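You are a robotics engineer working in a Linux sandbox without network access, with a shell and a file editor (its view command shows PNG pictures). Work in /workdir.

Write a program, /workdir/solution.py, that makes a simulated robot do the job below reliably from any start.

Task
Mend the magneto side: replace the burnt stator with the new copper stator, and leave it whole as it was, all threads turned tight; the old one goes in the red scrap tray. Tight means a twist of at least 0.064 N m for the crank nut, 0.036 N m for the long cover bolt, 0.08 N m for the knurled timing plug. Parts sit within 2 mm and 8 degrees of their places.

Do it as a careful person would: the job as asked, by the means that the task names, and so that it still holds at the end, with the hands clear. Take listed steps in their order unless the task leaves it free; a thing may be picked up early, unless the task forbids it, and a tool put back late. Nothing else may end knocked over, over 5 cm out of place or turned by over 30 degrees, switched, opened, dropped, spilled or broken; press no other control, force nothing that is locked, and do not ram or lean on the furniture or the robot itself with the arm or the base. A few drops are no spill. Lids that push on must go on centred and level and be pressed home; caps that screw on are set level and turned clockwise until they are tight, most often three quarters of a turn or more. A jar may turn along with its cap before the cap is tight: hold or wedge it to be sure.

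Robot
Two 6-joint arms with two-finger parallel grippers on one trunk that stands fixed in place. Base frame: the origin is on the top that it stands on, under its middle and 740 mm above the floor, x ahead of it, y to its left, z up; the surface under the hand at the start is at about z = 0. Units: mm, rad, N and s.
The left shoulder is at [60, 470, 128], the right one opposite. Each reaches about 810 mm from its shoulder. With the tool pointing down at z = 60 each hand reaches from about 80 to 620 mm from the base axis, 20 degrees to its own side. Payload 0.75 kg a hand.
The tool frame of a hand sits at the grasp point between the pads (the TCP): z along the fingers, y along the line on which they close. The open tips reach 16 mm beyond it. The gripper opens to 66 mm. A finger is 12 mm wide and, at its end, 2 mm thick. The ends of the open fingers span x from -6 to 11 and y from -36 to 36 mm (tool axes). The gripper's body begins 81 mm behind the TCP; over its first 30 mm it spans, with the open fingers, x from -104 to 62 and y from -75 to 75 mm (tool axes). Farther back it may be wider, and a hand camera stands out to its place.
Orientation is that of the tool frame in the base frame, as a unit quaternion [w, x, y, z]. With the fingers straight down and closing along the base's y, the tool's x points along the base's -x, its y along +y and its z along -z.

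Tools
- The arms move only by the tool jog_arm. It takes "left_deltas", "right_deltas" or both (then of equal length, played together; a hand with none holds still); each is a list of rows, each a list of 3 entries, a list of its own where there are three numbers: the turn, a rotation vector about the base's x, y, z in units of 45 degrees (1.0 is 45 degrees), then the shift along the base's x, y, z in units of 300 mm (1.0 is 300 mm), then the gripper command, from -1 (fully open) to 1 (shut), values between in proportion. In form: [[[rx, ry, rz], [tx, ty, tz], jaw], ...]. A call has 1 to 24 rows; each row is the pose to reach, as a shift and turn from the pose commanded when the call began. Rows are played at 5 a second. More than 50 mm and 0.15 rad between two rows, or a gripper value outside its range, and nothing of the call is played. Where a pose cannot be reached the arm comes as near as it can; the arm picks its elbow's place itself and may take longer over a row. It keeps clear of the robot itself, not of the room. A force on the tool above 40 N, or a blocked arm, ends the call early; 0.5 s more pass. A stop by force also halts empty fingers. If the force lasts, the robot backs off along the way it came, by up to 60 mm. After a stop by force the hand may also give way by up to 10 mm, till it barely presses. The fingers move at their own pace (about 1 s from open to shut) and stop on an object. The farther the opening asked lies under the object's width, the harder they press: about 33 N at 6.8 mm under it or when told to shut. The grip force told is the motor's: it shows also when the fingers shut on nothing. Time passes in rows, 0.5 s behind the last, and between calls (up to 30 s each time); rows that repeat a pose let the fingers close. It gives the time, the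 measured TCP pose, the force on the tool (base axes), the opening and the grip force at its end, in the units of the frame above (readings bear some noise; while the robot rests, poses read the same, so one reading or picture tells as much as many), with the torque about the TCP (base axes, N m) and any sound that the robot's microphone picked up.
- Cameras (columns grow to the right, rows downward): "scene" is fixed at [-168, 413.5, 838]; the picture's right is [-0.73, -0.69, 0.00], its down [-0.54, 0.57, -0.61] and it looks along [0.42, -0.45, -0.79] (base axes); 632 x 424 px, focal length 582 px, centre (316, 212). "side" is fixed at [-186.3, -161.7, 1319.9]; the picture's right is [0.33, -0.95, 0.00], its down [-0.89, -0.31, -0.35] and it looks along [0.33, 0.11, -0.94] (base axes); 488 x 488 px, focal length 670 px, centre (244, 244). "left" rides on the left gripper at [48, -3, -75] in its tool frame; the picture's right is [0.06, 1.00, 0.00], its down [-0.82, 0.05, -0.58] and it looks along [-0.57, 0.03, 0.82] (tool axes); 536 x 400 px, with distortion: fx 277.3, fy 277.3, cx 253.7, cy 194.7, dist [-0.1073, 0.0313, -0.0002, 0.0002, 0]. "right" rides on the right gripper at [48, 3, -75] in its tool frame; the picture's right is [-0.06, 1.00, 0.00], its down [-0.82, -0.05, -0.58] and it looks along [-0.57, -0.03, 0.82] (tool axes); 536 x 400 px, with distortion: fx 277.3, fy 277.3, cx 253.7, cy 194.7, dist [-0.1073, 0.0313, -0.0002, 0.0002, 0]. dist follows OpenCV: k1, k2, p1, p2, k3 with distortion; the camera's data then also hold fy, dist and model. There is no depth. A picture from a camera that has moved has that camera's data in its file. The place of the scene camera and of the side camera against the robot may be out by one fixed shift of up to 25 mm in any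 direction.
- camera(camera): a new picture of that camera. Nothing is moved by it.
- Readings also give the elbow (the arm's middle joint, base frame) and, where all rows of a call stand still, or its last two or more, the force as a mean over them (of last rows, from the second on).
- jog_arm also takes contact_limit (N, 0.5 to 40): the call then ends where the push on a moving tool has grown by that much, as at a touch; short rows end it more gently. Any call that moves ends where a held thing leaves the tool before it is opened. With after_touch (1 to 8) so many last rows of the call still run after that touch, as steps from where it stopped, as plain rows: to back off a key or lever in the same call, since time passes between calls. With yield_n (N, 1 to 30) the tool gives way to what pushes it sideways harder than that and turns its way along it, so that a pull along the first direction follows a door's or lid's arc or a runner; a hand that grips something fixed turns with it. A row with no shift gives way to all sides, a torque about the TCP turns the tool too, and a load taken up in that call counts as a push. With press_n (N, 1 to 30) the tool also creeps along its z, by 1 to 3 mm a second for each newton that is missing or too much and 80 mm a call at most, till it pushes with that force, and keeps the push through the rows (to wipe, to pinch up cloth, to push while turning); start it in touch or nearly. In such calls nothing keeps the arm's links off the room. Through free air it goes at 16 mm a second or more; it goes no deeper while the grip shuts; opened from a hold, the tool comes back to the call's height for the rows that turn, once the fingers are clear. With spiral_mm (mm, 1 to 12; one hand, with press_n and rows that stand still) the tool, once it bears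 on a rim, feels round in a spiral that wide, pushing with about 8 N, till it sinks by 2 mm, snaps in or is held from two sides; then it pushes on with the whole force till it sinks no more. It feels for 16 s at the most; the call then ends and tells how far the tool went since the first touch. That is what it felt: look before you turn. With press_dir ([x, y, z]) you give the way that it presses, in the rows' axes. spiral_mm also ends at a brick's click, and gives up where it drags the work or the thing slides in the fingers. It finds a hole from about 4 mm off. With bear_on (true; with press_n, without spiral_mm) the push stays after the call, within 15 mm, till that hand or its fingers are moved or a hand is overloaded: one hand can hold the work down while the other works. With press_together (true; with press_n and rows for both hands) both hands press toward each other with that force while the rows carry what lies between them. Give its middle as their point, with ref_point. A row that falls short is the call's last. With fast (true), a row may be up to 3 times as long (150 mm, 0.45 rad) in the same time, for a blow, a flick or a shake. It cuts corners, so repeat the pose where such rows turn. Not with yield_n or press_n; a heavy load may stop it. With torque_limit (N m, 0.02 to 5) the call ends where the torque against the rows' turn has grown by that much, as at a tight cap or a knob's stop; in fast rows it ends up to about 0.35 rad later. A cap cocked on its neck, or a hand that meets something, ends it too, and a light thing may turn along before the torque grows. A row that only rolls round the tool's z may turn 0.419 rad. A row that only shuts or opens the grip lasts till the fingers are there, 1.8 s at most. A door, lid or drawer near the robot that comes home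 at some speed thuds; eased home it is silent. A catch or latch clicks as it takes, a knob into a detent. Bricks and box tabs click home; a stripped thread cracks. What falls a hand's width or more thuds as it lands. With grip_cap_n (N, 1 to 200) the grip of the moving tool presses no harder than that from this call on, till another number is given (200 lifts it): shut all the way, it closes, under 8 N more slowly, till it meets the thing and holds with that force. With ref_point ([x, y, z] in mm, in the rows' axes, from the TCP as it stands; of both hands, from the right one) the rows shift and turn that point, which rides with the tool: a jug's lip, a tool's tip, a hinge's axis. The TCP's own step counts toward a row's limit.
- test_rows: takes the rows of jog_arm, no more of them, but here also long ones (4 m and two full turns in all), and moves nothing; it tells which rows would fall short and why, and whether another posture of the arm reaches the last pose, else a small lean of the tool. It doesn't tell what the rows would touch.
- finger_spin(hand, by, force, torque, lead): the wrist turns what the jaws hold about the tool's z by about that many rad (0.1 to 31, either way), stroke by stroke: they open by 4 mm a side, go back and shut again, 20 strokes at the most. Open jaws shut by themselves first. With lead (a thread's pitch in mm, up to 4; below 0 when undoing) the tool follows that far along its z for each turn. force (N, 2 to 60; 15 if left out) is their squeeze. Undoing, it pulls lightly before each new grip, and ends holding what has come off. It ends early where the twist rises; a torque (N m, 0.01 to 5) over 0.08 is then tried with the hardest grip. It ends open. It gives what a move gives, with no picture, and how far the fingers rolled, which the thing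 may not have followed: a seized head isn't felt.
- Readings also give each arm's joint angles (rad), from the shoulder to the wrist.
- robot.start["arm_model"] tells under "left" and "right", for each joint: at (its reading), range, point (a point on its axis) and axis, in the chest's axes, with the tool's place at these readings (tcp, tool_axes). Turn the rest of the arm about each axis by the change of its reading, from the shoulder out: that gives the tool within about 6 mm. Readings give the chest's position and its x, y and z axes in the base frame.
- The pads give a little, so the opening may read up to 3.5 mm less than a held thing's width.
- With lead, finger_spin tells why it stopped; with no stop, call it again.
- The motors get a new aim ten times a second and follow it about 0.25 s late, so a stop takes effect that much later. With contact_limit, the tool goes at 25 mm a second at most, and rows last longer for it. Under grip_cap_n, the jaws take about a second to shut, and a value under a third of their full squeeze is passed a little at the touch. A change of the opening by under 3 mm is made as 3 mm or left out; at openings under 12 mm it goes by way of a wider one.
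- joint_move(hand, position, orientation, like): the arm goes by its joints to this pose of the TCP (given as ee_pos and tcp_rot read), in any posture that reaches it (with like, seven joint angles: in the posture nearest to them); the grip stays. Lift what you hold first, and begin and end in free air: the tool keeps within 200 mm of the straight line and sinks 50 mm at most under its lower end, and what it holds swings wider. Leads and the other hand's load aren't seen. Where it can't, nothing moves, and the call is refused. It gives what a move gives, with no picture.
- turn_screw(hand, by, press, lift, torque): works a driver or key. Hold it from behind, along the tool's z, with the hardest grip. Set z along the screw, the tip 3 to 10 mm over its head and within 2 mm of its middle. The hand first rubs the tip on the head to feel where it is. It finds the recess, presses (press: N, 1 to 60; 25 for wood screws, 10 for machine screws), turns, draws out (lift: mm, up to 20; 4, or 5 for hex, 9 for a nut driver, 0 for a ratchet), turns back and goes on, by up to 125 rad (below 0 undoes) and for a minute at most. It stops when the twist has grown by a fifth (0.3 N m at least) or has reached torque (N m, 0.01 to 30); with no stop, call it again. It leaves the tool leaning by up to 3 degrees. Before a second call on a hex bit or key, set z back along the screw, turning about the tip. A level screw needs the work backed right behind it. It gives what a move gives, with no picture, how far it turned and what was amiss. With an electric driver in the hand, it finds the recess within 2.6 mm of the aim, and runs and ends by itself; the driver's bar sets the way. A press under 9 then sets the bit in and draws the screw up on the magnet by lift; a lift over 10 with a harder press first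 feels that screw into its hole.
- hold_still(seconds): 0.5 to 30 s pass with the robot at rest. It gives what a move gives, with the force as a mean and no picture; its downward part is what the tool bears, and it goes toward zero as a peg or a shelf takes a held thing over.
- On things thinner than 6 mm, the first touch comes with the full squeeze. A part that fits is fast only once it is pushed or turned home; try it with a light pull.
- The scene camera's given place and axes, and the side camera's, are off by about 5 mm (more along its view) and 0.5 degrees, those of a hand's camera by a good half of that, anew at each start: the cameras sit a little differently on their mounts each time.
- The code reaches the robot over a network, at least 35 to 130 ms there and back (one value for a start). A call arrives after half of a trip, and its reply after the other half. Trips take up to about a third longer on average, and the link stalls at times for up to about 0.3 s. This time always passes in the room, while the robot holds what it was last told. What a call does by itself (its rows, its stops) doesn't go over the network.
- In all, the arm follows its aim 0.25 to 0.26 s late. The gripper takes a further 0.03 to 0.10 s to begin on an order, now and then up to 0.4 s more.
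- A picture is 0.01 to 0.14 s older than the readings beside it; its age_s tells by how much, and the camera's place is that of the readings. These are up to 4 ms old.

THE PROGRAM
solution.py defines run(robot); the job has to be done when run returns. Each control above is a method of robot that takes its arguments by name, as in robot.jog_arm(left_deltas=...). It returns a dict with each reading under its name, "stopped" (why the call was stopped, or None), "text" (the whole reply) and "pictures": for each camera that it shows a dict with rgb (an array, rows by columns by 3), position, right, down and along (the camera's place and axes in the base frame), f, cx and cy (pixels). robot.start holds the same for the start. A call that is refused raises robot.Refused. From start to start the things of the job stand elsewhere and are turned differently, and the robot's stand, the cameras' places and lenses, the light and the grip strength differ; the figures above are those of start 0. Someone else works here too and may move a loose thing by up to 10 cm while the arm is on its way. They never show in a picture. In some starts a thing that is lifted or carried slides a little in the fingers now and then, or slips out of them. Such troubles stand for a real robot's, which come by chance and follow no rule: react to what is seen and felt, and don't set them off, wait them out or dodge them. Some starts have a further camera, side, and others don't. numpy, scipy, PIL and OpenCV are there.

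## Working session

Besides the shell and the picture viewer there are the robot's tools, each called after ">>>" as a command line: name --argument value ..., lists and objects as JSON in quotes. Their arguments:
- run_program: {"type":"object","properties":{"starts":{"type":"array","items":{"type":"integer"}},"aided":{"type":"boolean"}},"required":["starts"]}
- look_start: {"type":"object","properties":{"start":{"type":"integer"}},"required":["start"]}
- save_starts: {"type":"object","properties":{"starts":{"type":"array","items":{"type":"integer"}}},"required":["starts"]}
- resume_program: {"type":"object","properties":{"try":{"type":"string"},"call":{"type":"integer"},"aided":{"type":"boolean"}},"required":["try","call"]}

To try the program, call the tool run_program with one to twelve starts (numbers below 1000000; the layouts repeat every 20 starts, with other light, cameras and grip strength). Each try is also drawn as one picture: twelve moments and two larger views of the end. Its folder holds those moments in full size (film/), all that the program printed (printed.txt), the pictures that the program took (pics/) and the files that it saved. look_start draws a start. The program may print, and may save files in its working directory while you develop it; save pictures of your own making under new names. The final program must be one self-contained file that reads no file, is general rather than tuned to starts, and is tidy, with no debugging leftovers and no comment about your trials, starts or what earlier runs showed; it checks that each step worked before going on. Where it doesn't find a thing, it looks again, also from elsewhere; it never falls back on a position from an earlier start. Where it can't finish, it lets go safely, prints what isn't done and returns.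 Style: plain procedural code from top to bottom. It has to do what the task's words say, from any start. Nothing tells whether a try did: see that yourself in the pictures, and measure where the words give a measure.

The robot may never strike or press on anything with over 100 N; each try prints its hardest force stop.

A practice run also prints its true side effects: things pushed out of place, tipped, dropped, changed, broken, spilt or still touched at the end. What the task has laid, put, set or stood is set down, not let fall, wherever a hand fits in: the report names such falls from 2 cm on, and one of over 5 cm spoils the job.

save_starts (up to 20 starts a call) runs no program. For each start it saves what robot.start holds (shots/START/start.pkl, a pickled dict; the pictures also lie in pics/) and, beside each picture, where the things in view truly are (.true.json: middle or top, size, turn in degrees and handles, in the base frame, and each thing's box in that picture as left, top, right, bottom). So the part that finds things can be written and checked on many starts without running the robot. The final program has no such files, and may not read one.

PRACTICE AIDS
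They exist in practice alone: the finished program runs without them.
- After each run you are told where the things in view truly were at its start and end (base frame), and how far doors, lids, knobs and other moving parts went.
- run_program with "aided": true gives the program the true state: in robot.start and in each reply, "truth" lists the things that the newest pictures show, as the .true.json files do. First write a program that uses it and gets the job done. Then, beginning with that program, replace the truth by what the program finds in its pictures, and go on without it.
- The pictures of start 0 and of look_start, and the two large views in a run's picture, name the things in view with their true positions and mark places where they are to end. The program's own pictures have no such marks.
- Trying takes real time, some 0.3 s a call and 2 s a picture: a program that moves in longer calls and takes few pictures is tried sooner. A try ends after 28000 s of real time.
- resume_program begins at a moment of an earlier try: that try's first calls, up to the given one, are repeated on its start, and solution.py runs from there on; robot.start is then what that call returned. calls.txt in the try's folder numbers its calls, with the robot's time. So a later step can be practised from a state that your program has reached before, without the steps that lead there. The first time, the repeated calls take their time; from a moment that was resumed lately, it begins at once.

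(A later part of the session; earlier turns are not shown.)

```bash
cd /workdir; cat src/55_threads.py src/60_job.py src/90_dev.py
```

```text
# ---------------------------------------------------------------- threads

# For each kind: the TCP's height when it is tight, the pitch and the length of the thread, the opening
# to come with, the widths that the fingers may then show, their squeeze in N and the twist to reach in N m.
BOLT = Record(name='cover bolt', z=135, pitch=1.0, length=6.5, opening=20, widths=(8, 12), squeeze=22, twist=0.14)
NUT = Record(name='crank nut', z=115.5, pitch=1.25, length=7.2, opening=32, widths=(15, 19.5), squeeze=30, twist=0.19)
PLUG = Record(name='timing plug', z=145, pitch=0.0, length=0.0, opening=44, widths=(26, 31.5), squeeze=200, twist=0.2)
WRIST_STIFFNESS = 10.0


def stroke_ends(arm, p):
    """The angles of the last joint at the clockwise and anticlockwise end of a stroke that clears the pole."""
    ends = []
    for way in (-arm.side, arm.side):
        angles = way * np.linspace(0, ROLL_END, 28)
        ends.append(angles[np.cumprod([clears_pole(p, upright(arm, p, angle)) for angle in angles]).sum() - 1])
    return ends


def come_over(arm, p):
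    """Come above a head with open fingers and check the calibration there."""
    jaws(arm, 66)
    travel(arm, p + 45 * UP, leaning(arm, p + 45 * UP, upright(arm, p)))
    sight_engine(arm)


def take_head(arm, kind, p, angle, squeeze):
    """Roll back to the start of a stroke and shut the middle of the pads on a head."""
    R = upright(arm, p, angle)
    for attempt in range(4):
        if arm.width < kind.widths[0]:
            rise(arm, 25)
        jaws(arm, kind.opening)
        roll(arm, angle)
        at = p - 2 * R[:, 0]
        if pose(arm)[0][2] > p[2] + 15:
            go(arm, at + 14 * UP, R, within=1.5, height_within=2.5)
            glide(arm, at, R)
        settle(arm, at, R, 1.0, 1.3)
        jaws(arm, 0, grip_cap_n=squeeze)
        if kind.widths[0] < arm.width < kind.widths[1]:
            return
        note('MISS', kind.name, arm.width, pose(arm)[0], at)
        p = p + (1 if arm.width > kind.widths[1] else -1) * UP
        leave_head(arm, kind)
        come_over(arm, p)
    raise Stuck(f'the fingers do not find the {kind.name}')


def leave_head(arm, kind):
    if arm.width > kind.widths[0]:
        jaws(arm, kind.opening)
    rise(arm, 35)
    roll(arm, 0)


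def unscrew(arm, kind, middle):
    """Undo a thread stroke by stroke until a light pull shows that it is free. Ends holding the head."""
    low = middle + kind.z * UP
    tight_end, loose_end = stroke_ends(arm, low)
    come_over(arm, low)
    undone = 0.0
    for _ in range(24):
        take_head(arm, kind, low + min(undone, kind.length) * UP, tight_end, 200)
        roll(arm, loose_end)
        if arm.width < kind.widths[0]:
            continue
        undone += kind.pitch * abs(arm.q[5] - tight_end) / (2 * np.pi)
        if undone > kind.length + 0.5 * kind.pitch:
            z = pose(arm)[0][2]
            rise(arm, 8)
            note('pull', kind.name, round(undone, 1), round(pose(arm)[0][2] - z, 1), arm.width, true(kind.name))
            if pose(arm)[0][2] > z + 4.5 and kind.widths[0] < arm.width:
                return
            swing(arm, arm.q)
    raise Stuck(f'the {kind.name} does not come free')


def wring(arm, kind):
    """Turn on in small steps until the wrist's lag shows the wanted twist. Whether it got there."""
    for _ in range(10):
        roll(arm, arm.aim[5] - arm.side * 0.01)
        twist = arm.side * (arm.q[5] - arm.aim[5]) * WRIST_STIFFNESS
        note(' twist', round(twist, 2), DEV.last[arm.name + '_moment'][2], arm.width, arm.q[5] / DEG)
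        if not kind.widths[0] < arm.width < kind.widths[1]:
            break
        if twist > kind.twist:
            roll(arm, arm.q[5])
            return True
    return False


def tighten(arm, kind, middle):
    """Do a thread up stroke by stroke until it has run in and takes the wanted twist."""
    low = middle + kind.z * UP
    tight_end, loose_end = stroke_ends(arm, low)
    left = kind.length
    for _ in range(20):
        take_head(arm, kind, low + max(left, 0) * UP, loose_end if kind.length else 0, kind.squeeze)
        begun = arm.q[5]
        stopped = not kind.length or roll(arm, tight_end, torque_limit=0.08)['stopped']
        left -= kind.pitch * abs(arm.q[5] - begun) / (2 * np.pi)
        if stopped and arm.width > kind.widths[0] and wring(arm, kind):
            note('tight', kind.name, 'left', round(left, 1), true(kind.name))
            leave_head(arm, kind)
            if left > 2:
                raise Stuck(f'the {kind.name} jams before it has run in')
            return
    raise Stuck(f'the {kind.name} does not get tight')


# ---------------------------------------------------------------- the job

TRAY_PATCHES = [(square(50, 8), RED, 1), (square(50, 8), BENCH, -1), (square(72, 20), RED, -1),
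                (square(72, 20), BENCH, 1), (square(62, 22), EDGES, 1)]


def spot_tray(shot, near, radius, step):
    """The likeliest place of the scrap tray in a picture, leaving out what a held stator hides."""
    if shot.arm.held:
        cv2.fillConvexPoly(shot.clear, np.int32(project(shot, circle(44, -8, 16) + pose(shot.arm)[0])), 0)
    return search(shot, TRAY_PATCHES, near * FLAT, radius, step, np.arange(0, 90, 5) * DEG)[0]


def survey(robot):
    """Calibrate the arms, map the bench, find the tray and the new stator and choose places for the parts."""
    begin(robot)
    find_engine(robot.start)
    for arm in world.arms:
        overlook(arm, 0)
    shots, parts = [], world.parts
    for arm in world.arms:
        shots += calibrate(arm)
        for degrees in (70, 35, -30, 0):
            overlook(arm, degrees)
            shots.append(shoot(arm, True))
        arm.parked = True
    map_bench(shots)
    tray = max((spot_tray(shot, shot.t, 280, 4) for shot in shots), key=lambda guess: guess.score)
    yaws = np.arange(0, 360, 10) * DEG
    copper = max((search(shot, COPPER_PATCHES, shot.t * FLAT, 280, 4, yaws)[0] for shot in shots),
                 key=lambda guess: guess.score)
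    note('tray', tray.t, tray.score, 'copper', copper.t, copper.score, true('red tray'), true('copper'))
    if tray.score < 0.4 or copper.score < 0.25:
        raise Stuck('the scrap tray or the copper stator was not found')
    world.tray = parts.burnt.spot = tray.t
    parts.copper.t = parts.copper.spot = copper.t
    parts.copper.placed = True
    world.room = np.minimum(world.room, around(tray.t) - 75)
    empty = np.where(around(copper.t) < 90, np.minimum(world.from_engine, world.headroom), world.room)
    world.room = np.minimum(world.room, around(copper.t) - 45)
    choose_spots([parts.washer, parts.nut, parts.flywheel, parts.cover], [tray.t, copper.t])
    world.room = np.float32(empty)


def bolts_in_turn():
    """The bolts, with those first that the other arm than the one for the crank has to turn."""
    return sorted(BOLTS, key=lambda bolt: nearest_arm(bolt) is world.arm)


def undo_bolts():
    """The loose bolts stay in their sleeves in the cover."""
    for bolt in bolts_in_turn():
        arm = nearest_arm(bolt)
        unscrew(arm, BOLT, bolt)
        rise(arm, -7)
        leave_head(arm, BOLT)


def take_off_cover():
    put_aside(world.arm, world.parts.cover)
    world.outline = open_engine_outline


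def take_off_nut():
    arm, nut = world.arm, world.parts.nut
    unscrew(arm, NUT, CRANK)
    shut_on(arm, nut, choose_grip(arm, nut, [(np.eye(3), nut.spot)]))
    nut.mounted = False
    put_aside(arm, nut)


def find_tray(arm):
    for angle in (0, 2, -2):
        tray = spot_tray(look_at(arm, world.tray, 300, angle, CRANK), world.tray, 200, 2)
        note('tray', tray.t, tray.score, true('red tray'))
        if tray.score > (0.3 if arm.held else 0.5):
            world.tray = world.parts.burnt.spot = tray.t
            return
    raise Stuck('the scrap tray was not found')


def scrap_burnt_stator():
    arm, stator = nearest_arm(world.tray), world.parts.burnt

    def deliver():
        for _ in range(3):
            travel(arm, *tool_at(stator.grip, np.eye(3), world.tray, 32))
            tray = spot_tray(shoot(arm), world.tray, 130, 2)
            note('tray', tray.t, tray.score, true('red tray'))
            if tray.score > 0.15 and span(tray.t - world.tray) < 22:
                break
            find_tray(arm)
        set_down(arm, world.tray + 4 * UP)
        rise(arm, 20)
        if not spot_part(shoot(arm), stator, [(world.tray + 4 * UP, 22)]):
            raise Lost('the burnt stator does not lie in the tray')

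    jaws(arm, 66)
    find_tray(arm)
    handle(arm, stator, (np.eye(3), world.tray), deliver)


def fit_copper_stator():
    stator = world.parts.copper
    arm = nearest_arm(stator.t)

    def deliver():
        world.snapped = False
        thread_on(arm, stator, 19, 1, 3)
        q = arm.q
        for newtons in (8, 12, 15, 18, 21, 24):
            if not world.snapped:
                reply = press(arm, q, newtons)
                note(' press', newtons, pose(arm)[0], reply[arm.name + '_force'], true('copper'))
        if not world.snapped:
            raise Stuck('the copper stator does not snap home')
        let_go_in_place(arm, stator)

    grip = choose_grip(arm, stator, [(np.eye(3), stator.seat)])
    jaws(arm, 66)
    travel(arm, *tool_at(grip, np.eye(3), stator.seat, 55))
    sight_engine(arm)
    handle(arm, stator, (np.eye(3), stator.seat), deliver)


def let_go_in_place(arm, part):
    release(arm, part.opening)
    rise(arm, 45)
    jaws(arm, 66)
    if not lies_at(arm, part, np.eye(3), part.seat):
        raise Lost(f'the {part.name} does not sit in its place')


def refit(part, guided):
    def deliver():
        thread_on(world.arm, part, guided, 0, 3)
        let_go_in_place(world.arm, part)

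    handle(world.arm, part, (np.eye(3), part.seat), deliver)


def refit_washer():
    """The washer may catch on the thread, down which it slides once it is let go. A pinch shows it in place."""
    arm, washer = world.arm, world.parts.washer

    def deliver():
        thread_on(arm, washer, 18, 0, 14)
        release(arm, washer.opening)
        for height in (0.5, 1.3, -0.3, 2.1):
            go(arm, *tool_at(washer.grip, np.eye(3), washer.seat, height), height_within=0.7)
            jaws(arm, 0)
            note(' pinch', arm.width, pose(arm)[0], true('washer'))
            there = washer.widths[0] < arm.width < washer.widths[1]
            jaws(arm, washer.opening)
            if there:
                return rise(arm, 40)
        raise Lost('the washer is not on the crank')

    handle(arm, washer, (np.eye(3), washer.seat), deliver)


def refit_nut():
    arm, nut = world.arm, world.parts.nut

    def deliver():
        axes = upright(arm, CRANK, stroke_ends(arm, CRANK)[1]) @ nut.grip.R.T
        thread_on(arm, nut, 16, NUT.length, 4.8, spin(heading(axes[:, 0])))
        release(arm, 24)

    handle(arm, nut, (np.eye(3), nut.seat), deliver)
    tighten(arm, NUT, CRANK)


def refit_cover():
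    refit(world.parts.cover, 17)
    world.outline = closed_engine_outline


def tighten_bolts():
    for bolt in bolts_in_turn():
        come_over(nearest_arm(bolt), bolt + BOLT.z * UP)
        tighten(nearest_arm(bolt), BOLT, bolt)


def tighten_plug():
    come_over(world.arm, PLUG.z * UP)
    tighten(world.arm, PLUG, CRANK)


def stand_clear():
    """Set down what is still held, open the fingers and take both hands away."""
    for arm in world.arms:
        if arm.held and span(pose(arm)[0]) > 20:
            set_down(arm, arm.held.spot)
        release(arm, max(arm.width, 40))
        if pose(arm)[0][2] < 180:
            rise(arm, 40)
        park(arm)


def run(robot):
    world.parts = parts = make_parts()
    steps = [('survey the bench', lambda: survey(robot)),
             ('undo the cover bolts', undo_bolts),
             ('take off the cover', take_off_cover),
             ('take off the crank nut', take_off_nut),
             ('take off the washer', lambda: put_aside(world.arm, parts.washer)),
             ('take off the flywheel', lambda: put_aside(world.arm, parts.flywheel)),
             ('put the burnt stator in the scrap tray', scrap_burnt_stator),
             ('fit the copper stator', fit_copper_stator),
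             ('refit the flywheel', lambda: refit(parts.flywheel, 33)),
             ('refit the washer', refit_washer),
             ('refit and tighten the crank nut', refit_nut),
             ('refit the cover', refit_cover),
             ('tighten the cover bolts', tighten_bolts),
             ('tighten the timing plug', tighten_plug)]
    done = 0
    try:
        for name, step in steps:
            note('==', name)
            step()
            done += 1
        print('The stator is replaced and the engine is whole again.')
    except (Stuck, Lost, robot.Refused) as trouble:
        note('STUCK', trouble)
        print(f'Stopped because {trouble}. Not done:', '; '.join(name for name, _ in steps[done:]))
    try:
        if done:
            stand_clear()
    except (Stuck, Lost, robot.Refused) as trouble:
        print(f'The hands are not clear, because {trouble}.')

# ==== development only
import pickle, sys, os, traceback, zlib
np.set_printoptions(precision=2, suppress=True, linewidth=200)
DEV = Record(calls=0, truth=None, clock=0, out=None, last=None)
def note(*a):
    print('[%d %.0f]' % (DEV.calls, DEV.clock), *[round(float(x), 2) if isinstance(x, (float, np.floating)) else x for x in a], file=DEV.out, flush=True)
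def dev_load(folder):
    out = []
    with open(folder + '/rec.pkl', 'rb') as f:
        while True:
            try: out.append(pickle.load(f))
            except EOFError: return out
class DevEnd(BaseException): pass
class DevRobot:
    def __init__(self, robot, resume=None):
        self.robot = robot; self.old = dev_load('/workdir/runs/' + resume[0])[:resume[1] + 1] if resume else []
        self.Refused = robot.Refused if robot else type('Refused', (Exception,), {})
        self.f = open('rec.pkl', 'wb') if robot else None
        self.start = self.old[0][2] if resume else robot.start
        DEV.calls = 0; DEV.truth = self.start.get('truth'); DEV.crank = ([np.array(t['centre']) * FLAT for t in DEV.truth or [] if 'plug' in t['name']] + [None])[0]
        if robot: pickle.dump(('start', {}, self.start), self.f)
    def __getattr__(self, name):
        def f(**k):
            DEV.calls += 1
            if DEV.calls < len(self.old):
                n, k, r = self.old[DEV.calls]
                if n != name: raise RuntimeError('replay differs at %d: %s for %s' % (DEV.calls, name, n))
            elif self.robot is None: raise DevEnd()
            else:
                try: r = getattr(self.robot, name)(**k)
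                except self.Refused as e: r = {'refused': str(e)}
            if self.f: pickle.dump((name, k, r), self.f); self.f.flush()
            if 'refused' in r: note('REFUSED', name, r['refused']); raise self.Refused(r['refused'])
            DEV.truth = r.get('truth', DEV.truth); DEV.clock = r.get('clock', DEV.clock); DEV.last = r
            if r.get('stopped') and 'torque' not in r['stopped']: note('STOP', r['stopped'][:110])
            for l in r['text'].split('\n'):
                if 'heard' in l: note(l)
            return r
        return f
def true(name):
    if DEV.crank is None: return ''
    return ' '.join('T%s y%d t%d' % (np.round(np.array(t['centre']) - DEV.crank).astype(int).tolist(), wrap(t['yaw'] + 90, 360), t['tilt']) for t in DEV.truth or [] if name.split()[-1] in t['name'] and name.split()[0] in t['name'] and 'centre' in t and not (name == 'cover' and 'bolt' in t['name']))
real_run = run
def run(robot):
    DEV.out = open('log.txt', 'w')
    try: real_run(DevRobot(robot, RESUME))
    except Exception: traceback.print_exc(file=DEV.out); print('CRASH', traceback.format_exc()[-300:])
```

```bash
cd /workdir; cat src/30_vision.py
```

```text
# ---------------------------------------------------------------- pictures

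# Edges are sought in three channels: brightness, red against green, yellow against blue.
CHANNELS = np.array([[0.35, 0.5, 0.15], [1.6, -1.6, 0], [0.5, 0.5, -1]], np.float32)
ANY, BRIGHT, DARK = (0, 0, 0), (1, 0, 0), (-1, 0, 0)
BENCH, METAL, COPPER, RED, GREEN, YELLOW, EDGES = range(7)


def camera_place(picture):
    axes = np.array([picture['right'], picture['down'], picture['along']]).T
    return nearest_rotation(axes), np.array(picture['position'], float)


def make_shot(picture, camera, R, t, learn):
    """A picture with its place, its edge channels and, for each material, how well each pixel fits it."""
    rgb = np.array(picture['rgb'], np.float32)
    level = np.log(cv2.GaussianBlur(rgb, (0, 0), 1.0) + 8)
    red, blue = level[..., 0] - level[..., 1], level[..., 2] - level[..., 1]
    greenish = (red + blue < -0.16) & (red < 0.05) & (blue < -0.03) & (level[..., 1] > 4.0)
    tints = world.tints.setdefault(camera, [(-0.1, -0.17)])
    if learn and greenish.sum() > 8000:
        tints += [(np.median(red[greenish]), np.median(blue[greenish]))] * 2
    bench_red, bench_blue = np.median(tints, 0)
    red, blue = red - bench_red, blue - bench_blue
    materials = np.dstack([
        ramp(blue, 0.10, 0.05) * ramp(blue, -0.16, -0.10) * ramp(red, 0.36, 0.26) * ramp(red, -0.25, -0.15),
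        ramp(red + blue, 0.06, 0.15) * ramp(blue, -0.08, -0.02) * ramp(red, 0.45, 0.35),
        ramp(red, 0.3, 0.5) * ramp(blue, -0.1, -0.3),
        ramp(red, 0.5, 0.8) * ramp(blue, -0.5, -0.35),
        ramp(red, -0.15, -0.35),
        ramp(red, 0.1, 0.2) * ramp(blue, -0.25, -0.5)]).astype(np.float32)
    return Record(R=R, t=t, focal=np.array([picture['f'], picture.get('fy', picture['f'])]),
                  centre=np.array([picture['cx'], picture['cy']]), dist=picture.get('dist', np.zeros(5)),
                  channels=cv2.GaussianBlur(rgb / 255, (0, 0), 0.7) @ CHANNELS.T, materials=materials,
                  tint=np.dstack([red, blue]).astype(np.float32), clear=np.ones(rgb.shape[:2], np.float32))


def fixed_shot(picture, camera):
    R, t = camera_place(picture)
    return make_shot(picture, camera, world.axes.T @ R, (t - world.origin) @ world.axes, True)


def shoot(arm, learn=False):
    """A picture from a hand."""
    picture = call('camera', camera=arm.name)['pictures'][arm.name]
    shot = make_shot(picture, arm.name, *lens_pose(arm, arm.q, arm.calibration), learn)
    shot.arm, shot.q, shot.width = arm, arm.q, arm.width
    mask_fingers(shot, *pose(arm), 7 if len(arm.views) > 5 else 21)
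    return shot


def mask_fingers(shot, p, R, margin):
    height, width = shot.clear.shape
    for way in (-1, 1):
        inner, outer, along_inner, along_outer = finger_edges(way, shot.width)
        corners = np.array([inner + 60 * along_inner, inner, outer, outer + 38 * along_outer])
        root, *middle, knuckle = project(shot, corners @ R.T + p)
        border = width / 2 + way * width
        outline = [[root[0], height], root, *middle, knuckle, [border, knuckle[1] + way * 18], [border, height]]
        cv2.fillPoly(shot.clear, [np.round(outline).astype(np.int32)], 0)
    shot.clear = cv2.erode(shot.clear, np.ones((margin, margin), np.uint8))


def finger_edges(way, width):
    """A fingertip's far inner and near outer corner and the ways of their edges, in the tool frame."""
    return (np.array([-1.76, way * width / 2, 16]), np.array([8.16, way * (width / 2 + 1.86), 16]),
            np.array([-0.352, way * 0.097, -1]), np.array([0.201, way * 0.435, -1]))


def project(shot, points):
    """The pixels of points; those behind or far beside the camera land outside the picture."""
    seen = (points - shot.t) @ shot.R
    xy = seen[..., :2] / np.maximum(seen[..., 2:], 1)
    xy /= np.maximum(1, np.linalg.norm(xy, axis=-1, keepdims=True) / 2)
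    k1, k2, p1, p2 = shot.dist[:4]
    r2 = (xy ** 2).sum(-1, keepdims=True)
    xy = xy * (1 + k1 * r2 + k2 * r2 ** 2) + 2 * xy[..., :1] * xy[..., 1:] * [p1, p2] + (r2 + 2 * xy ** 2) * [p2, p1]
    return xy * shot.focal + shot.centre


def sample(image, pixels, blend=cv2.INTER_LINEAR):
    """An image's values at these pixels; zero outside it."""
    flat = pixels.reshape(-1, 2).astype(np.float32)
    rows = np.pad(flat, ((0, -len(flat) % 256), (0, 0))).reshape(-1, 256, 2)
    values = cv2.remap(image, rows, None, blend).reshape((-1,) + image.shape[2:])
    return values[:len(flat)].reshape(pixels.shape[:-1] + image.shape[2:])


def level_grid(middle, half, step, z):
    """Points of a level square round a middle, indexed by x and then y."""
    offsets = np.arange(-half, half + 1) * step
    x, y = np.meshgrid(middle[0] + offsets, middle[1] + offsets, indexing='ij')
    return np.dstack([x, y, np.full(x.shape, float(z))])


def edge_field(shot, pixels):
    """The direction of the edge at each of a grid of pixels, as a complex number of twice its angle."""
    image = sample(shot.channels, pixels)
    slope = cv2.Sobel(image, -1, 0, 1, scale=0.25) + 1j * cv2.Sobel(image, -1, 1, 0, scale=0.25)
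    field = (slope ** 2).sum(2) / ((np.abs(slope) ** 2).sum(2) + 0.02 ** 2)
    return field * cv2.erode(sample(shot.clear, pixels), np.ones((3, 3)))


def search(shot, patches, near, radius, step, yaws, count=1):
    """The likeliest places and yaws, with their scores, of a thing given as (rows, material, weight) patches."""
    half = int(np.ceil(radius / step))
    size, pad = 2 * half + 1, int(max(span(rows.T).max() for rows, _, _ in patches) / step) + 1
    scores, full = np.zeros((len(yaws), size, size), np.float32), 0
    for rows, material, weight in patches:
        pixels = project(shot, level_grid(near, half + pad, step, near[2] + rows[0, 2]))
        if material == EDGES:
            layer = edge_field(shot, pixels)
        else:
            layer = cv2.GaussianBlur(sample((shot.materials[..., material] - 0.4) * shot.clear, pixels), (0, 0), 0.7)
        layer = layer * weight / len(rows)
        full += weight if material == EDGES else max(0.6 * weight, -0.4 * weight)
        for total, yaw in zip(scores, yaws):
            for row, (i, j) in zip(rows, np.rint((rows[:, :3] @ spin(yaw).T)[:, :2] / step).astype(int) + pad):
                window = layer[i:i + size, j:j + size]
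                total += (window * np.exp(-2j * (heading(row[3:]) + yaw))).real if material == EDGES else window
    best, guesses = scores.max(0) / full, []
    for _ in range(count):
        i, j = np.unravel_index(best.argmax(), best.shape)
        guesses.append(Record(score=best[i, j], R=spin(yaws[scores[:, i, j].argmax()]),
                              t=near + np.array([i - half, j - half, 0]) * step))
        cv2.circle(best, (int(j), int(i)), int(12 / step), -1, -1)
    return guesses


def edge_patches(outline, eye):
    """An outline as patches to search for, one for each height."""
    rows = np.hstack(outline(eye)[:2])
    levels = np.round(rows[:, 2] / 4)
    return [(rows[levels == level], EDGES, np.mean(levels == level)) for level in np.unique(levels)]


def find_edges(shot, points, normals, tangents, contrast, within):
    """For each model point the strongest fitting edge near it: its pixel, its normal, whether seen and found."""
    pixels = project(shot, points)
    along = project(shot, points + 0.1 * tangents) - pixels
    along /= np.linalg.norm(along, axis=1)[:, None] + 1e-12
    across = along[:, ::-1] * [1, -1]
    across *= np.sign(((project(shot, points + 0.1 * normals) - pixels) * across).sum(1))[:, None]
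    offsets = np.arange(-within - 1, within + 1.01, 0.5)
    strips = (pixels[:, None, None] + offsets[:, None, None] * across[:, None, None]
              + np.array([-1.2, 0, 1.2])[:, None] * along[:, None, None])
    profile = sample(shot.channels, strips, cv2.INTER_CUBIC).mean(2)
    fall, offsets = profile[:, :-2] - profile[:, 2:], offsets[1:-1]
    signed = np.maximum(0, np.einsum('nsc,nc->ns', fall, contrast))
    strength = np.where(np.any(contrast, axis=1)[:, None], signed, np.linalg.norm(fall, axis=2))
    peaks = (strength[:, 1:-1] > strength[:, :-2]) & (strength[:, 1:-1] >= strength[:, 2:])
    merit = peaks * strength[:, 1:-1] / (1 + (offsets[1:-1] / within) ** 2)
    k, each = merit.argmax(1) + 1, np.arange(len(points))
    before, peak, after = strength[each, k - 1], strength[each, k], strength[each, k + 1]
    shift = offsets[k] + np.clip(0.25 * (before - after) / np.minimum(before - 2 * peak + after, -1e-9), -0.5, 0.5)
    edges = pixels + shift[:, None] * across
    inside = np.all((pixels > within + 2) & (pixels < np.array(shot.clear.shape[::-1]) - within - 3), axis=1)
    seen = inside & (sample(shot.clear, pixels) > 0.9)
    return edges, across, seen, seen & (merit.max(1) > 0) & (peak > 0.01) & (sample(shot.clear, edges) > 0.5)


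def fit(shot, outline, R0, t0, spread, ranges=(6, 4, 3, 2, 2)):
    """Move a thing from its guessed pose, within the given spread, until its outline lies on the edges."""
    R, t, stiffness = R0, t0, 1 / np.array(spread) ** 2
    for within in ranges:
        points, normals, tangents, contrast = outline((shot.t - t) @ R)
        edges, across, seen, found = find_edges(shot, points @ R.T + t, normals @ R.T, tangents @ R.T, contrast, within)
        for _ in range(3):
            levers = points @ R.T
            pixels = project(shot, levers + t)
            miss = ((pixels - edges) * across).sum(1)
            slope = np.array([((project(shot, levers + t + 0.01 * axis) - pixels) * across).sum(1) / 0.01
                              for axis in np.eye(3)]).T
            J = np.hstack([slope, np.cross(levers, slope)])
            weight = found / (1 + (miss / (within / 3.5)) ** 2) / (within / 3) ** 2
            information = J.T @ (J * weight[:, None])
            strayed = np.r_[t - t0, turn_vector(R @ R0.T)]
            step = -np.linalg.solve(information + np.diag(stiffness), J.T @ (weight * miss) + stiffness * strayed)
            R, t = turn(step[3:]) @ R, t + step[:3]
    count = int((found & (np.abs(miss) < 1)).sum())
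    return Record(R=R, t=t, information=information, count=count, share=count / max(seen.sum(), 1))


# ---------------------------------------------------------------- shapes of the things

def circle(radius, z, count, middle=(0, 0)):
    return np.array([polar(radius, degrees, z) for degrees in np.arange(count) * 360 / count]) + [*middle[:2], 0]


def rim(radius, z, count, contrast=ANY, middle=(0, 0)):
    """Rows of point, outward normal, tangent and contrast for a level circle."""
    normals = circle(1, 0, count)
    return np.hstack([circle(radius, z, count, middle), normals, np.cross(UP, normals), np.tile(contrast, (count, 1))])


def side(a, b, count, contrast=ANY, normal=None):
    """The same for a straight edge, which has the thing on its left unless a normal is given."""
    a, b = np.array(a, float), np.array(b, float)
    tangent = (b - a) / np.linalg.norm(b - a)
    normal = np.cross(tangent, UP) if normal is None else normal
    return np.array([[*(a + (b - a) * (i + 0.5) / count), *normal, *tangent, *contrast] for i in range(count)])


def square(half, z):
    """The same for the middle parts of the sides of a level square."""
    return np.vstack([side(R @ [half, -0.7 * half, z], R @ [half, 0.7 * half, z], 8)
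                      for R in (spin(degrees * DEG) for degrees in range(0, 360, 90))])


def facing(rows, eye):
    """For each row, how much its side is turned toward the eye: the sine of that angle."""
    sight = eye - rows[:, :3]
    return (sight * rows[:, 3:6]).sum(1) / np.linalg.norm(sight, axis=1)


def far(rows, eye, slack=0.05):
    return rows[facing(rows, eye) < slack]


def near(rows, eye, slack=0.05):
    return rows[facing(rows, eye) > slack]


def visible(edges, eye, posts=()):
    """Split rows into their four parts, without those that upright posts (x, y, radius, low, high) hide."""
    rows = np.vstack(edges)
    for x, y, radius, low, high in posts:
        sight, off = eye - rows[:, :3], rows[:, :2] - [x, y]
        first, last = (np.clip((z - rows[:, 2]) / sight[:, 2], 0, 1) for z in (low, high))
        share = np.clip(-(off * sight[:, :2]).sum(1) / (sight[:, :2] ** 2).sum(1), first, last)
        rows = rows[(rows[:, 2] > high - 2) | (span((off + share[:, None] * sight[:, :2]).T) > radius)]
    return np.hsplit(rows, 4)


CASE = np.array([(-91.73, 55.82), (-93.71, -60.08), (-73.65, -149.88), (-19.83, -177.96), (61.73, -171.92),
                 (95.77, -60.16), (91.58, 61.77), (34.38, 99.97), (-30.09, 99.57)])
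SWITCH, SPROCKET = (-45, -125), (25, -132)
DOWELS = [(-70.21, 40.44), (64.0, 49.68)]
CASE_POSTS = [(*SPROCKET, 28, 62, 72), (*SPROCKET, 14, 62, 84), (*SWITCH, 11, 52, 71)]
OPEN_POSTS = [(0, 0, 51, 56, 82), (0, 0, 15, 82, 110), (58, 0, 12, 50, 78)]
BOLTS = [polar(80, degrees) for degrees in (92, 212, 332)]
CASE_RIM = np.vstack([side([*a, 0], [*b, 0], 4) for a, b in zip(CASE, np.roll(CASE, -1, 0))])
ENGINE_PATCHES = [(CASE_RIM[:, :3] - 10 * CASE_RIM[:, 3:6] + 50 * UP, METAL, 2),
                  (CASE_RIM[:, :3] + 14 * CASE_RIM[:, 3:6] + 35 * UP, METAL, -2),
                  (circle(4, 72, 4, SWITCH), GREEN, 1), (circle(10, 85, 8, SPROCKET), YELLOW, 1)]


def case_edges(eye):
    """The case shows its upper rim on the far side and its lower rim on the near side."""
    edges = [far(rim(9.61, 72.77, 16, (0, -1, 0), SWITCH), eye), far(rim(12.18, 86, 20, (0, 0, 1), SPROCKET), eye),
             rim(6.96, 86.9, 14, (0.3, 0, -1), SPROCKET)]
    edges += [rim(3.75, 53.9, 10, DARK, hole) for hole in ((-75.22, -85.03), (69.85, -98.28), (49.77, -160.24))]
    for a, b in zip(CASE, np.roll(CASE, -1, 0)):
        length = np.linalg.norm(b - a)
        along = (b - a) / length
        outward = np.array([along[1], -along[0]])
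        toward = (eye[:2] - a) @ outward
        if not -8 < toward < 25:
            z, out = (21.9, 1.49 * outward) if toward > 0 else (48.7, 0)
            edges.append(side([*(a + 7 * along + out), z], [*(b - 7 * along + out), z], int(length / 5), (0.3, 1, 0)))
    return edges


def closed_engine_outline(eye):
    edges = case_edges(eye) + [far(rim(68.96, 113.4, 60), eye), rim(14.68, 138.96, 24)]
    posts = [(0, 0, 70, 52, 110), (0, 0, 22, 117, 128), (0, 0, 16, 128, 139)]
    posts += [(*at, 10, 52, 75) for at in DOWELS] + [(*bolt[:2], 9, 52, 124) for bolt in BOLTS]
    return visible(edges + [rim(5.19, 124, 12, ANY, bolt) for bolt in BOLTS], eye, CASE_POSTS + posts)


def open_engine_outline(eye):
    edges = case_edges(eye) + [rim(71.26, 60.35, 60, (0, -1, 0)), rim(66.85, 60.35, 60, (0, 1, 0))]
    edges += [rim(3.25, 59.73, 10, DARK, bolt) for bolt in BOLTS] + [rim(3.32, 70.19, 10, DARK, at) for at in DOWELS]
    return visible(edges, eye, CASE_POSTS + OPEN_POSTS)


def cover_outline(eye):
    return visible([far(rim(68.96, 53.4, 60), eye), rim(14.68, 78.96, 24)], eye)


def flywheel_outline(eye):
    edges = [rim(49.76, 24.72, 60, (0, 0, 1)), rim(24.02, 27.54, 30, (-0.3, 0, -1))]
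    edges += [rim(2.37, 27.96, 6, BRIGHT, polar(20.06, degrees)) for degrees in range(0, 360, 60)]
    for way in (-1, 1):
        edges += [rim(3.66, 24.72, 12, (-0.5, 0, -1), (way * 33.12, 0)),
                  side([way * 2.13, -31, 24.72], [way * 2.13, -46, 24.72], 12, (0.3, 0, -1), (way, 0, 0))]
    return visible(edges, eye, [(0, 0, 15, 28, 38), (0, 0, 6, 38, 54)])


def stator_outline(eye):
    edges = [rim(16.45, 11.12, 24), rim(21.89, 11.12, 30)]
    edges += [rim(4.68, 12.1, 10, ANY, polar(26.11, degrees)) for degrees in (60, 180, 300)]
    for degrees in range(30, 360, 60):
        R = spin(degrees * DEG)
        for way, radius in ((1, 39.28), (-1, 35.99)):
            edges += [side(R @ [radius, -way * 9, 12.74], R @ [radius, way * 9, 12.74], 7, BRIGHT),
                      side(R @ [25, way * 7.42, 7.83], R @ [34, way * 7.42, 7.83], 4, ANY, R @ [0, way, 0])]
    return visible(edges, eye)


def nut_outline(eye):
    corners = circle(9.94, 11.1, 6)
    edges = [side(a, b, 5) for a, b in zip(corners, np.roll(corners, -1, 0))]
    return visible(edges + [rim(5.32, 11.1, 20, DARK), near(rim(10.65, 0.8, 30), eye)], eye)


def washer_outline(eye):
    metal, hole = (0.1, 1, -0.6), (-0.1, -1, 0.6)
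    edges = [far(rim(12.4, 2.4, 36, metal), eye), near(rim(12.4, 0.3, 36, metal), eye),
             far(rim(5.4, 0.3, 20, hole), eye), near(rim(5.4, 2.4, 20, hole), eye)]
    return visible(edges, eye)


def finger_outline(width):
    edges = []
    for way in (-1, 1):
        inner, outer, along_inner, along_outer = finger_edges(way, width)
        edges += [side(outer + 2 * along_outer, outer + 18 * along_outer, 10, DARK, UP),
                  side(inner + [1, 0, 0], inner + [9, 0, 0], 6, DARK, (0, -way, 0)),
                  side(inner + 2 * along_inner, inner + 25 * along_inner, 10, DARK, (0, -way, 0))]
    return lambda eye: visible(edges, eye)
```

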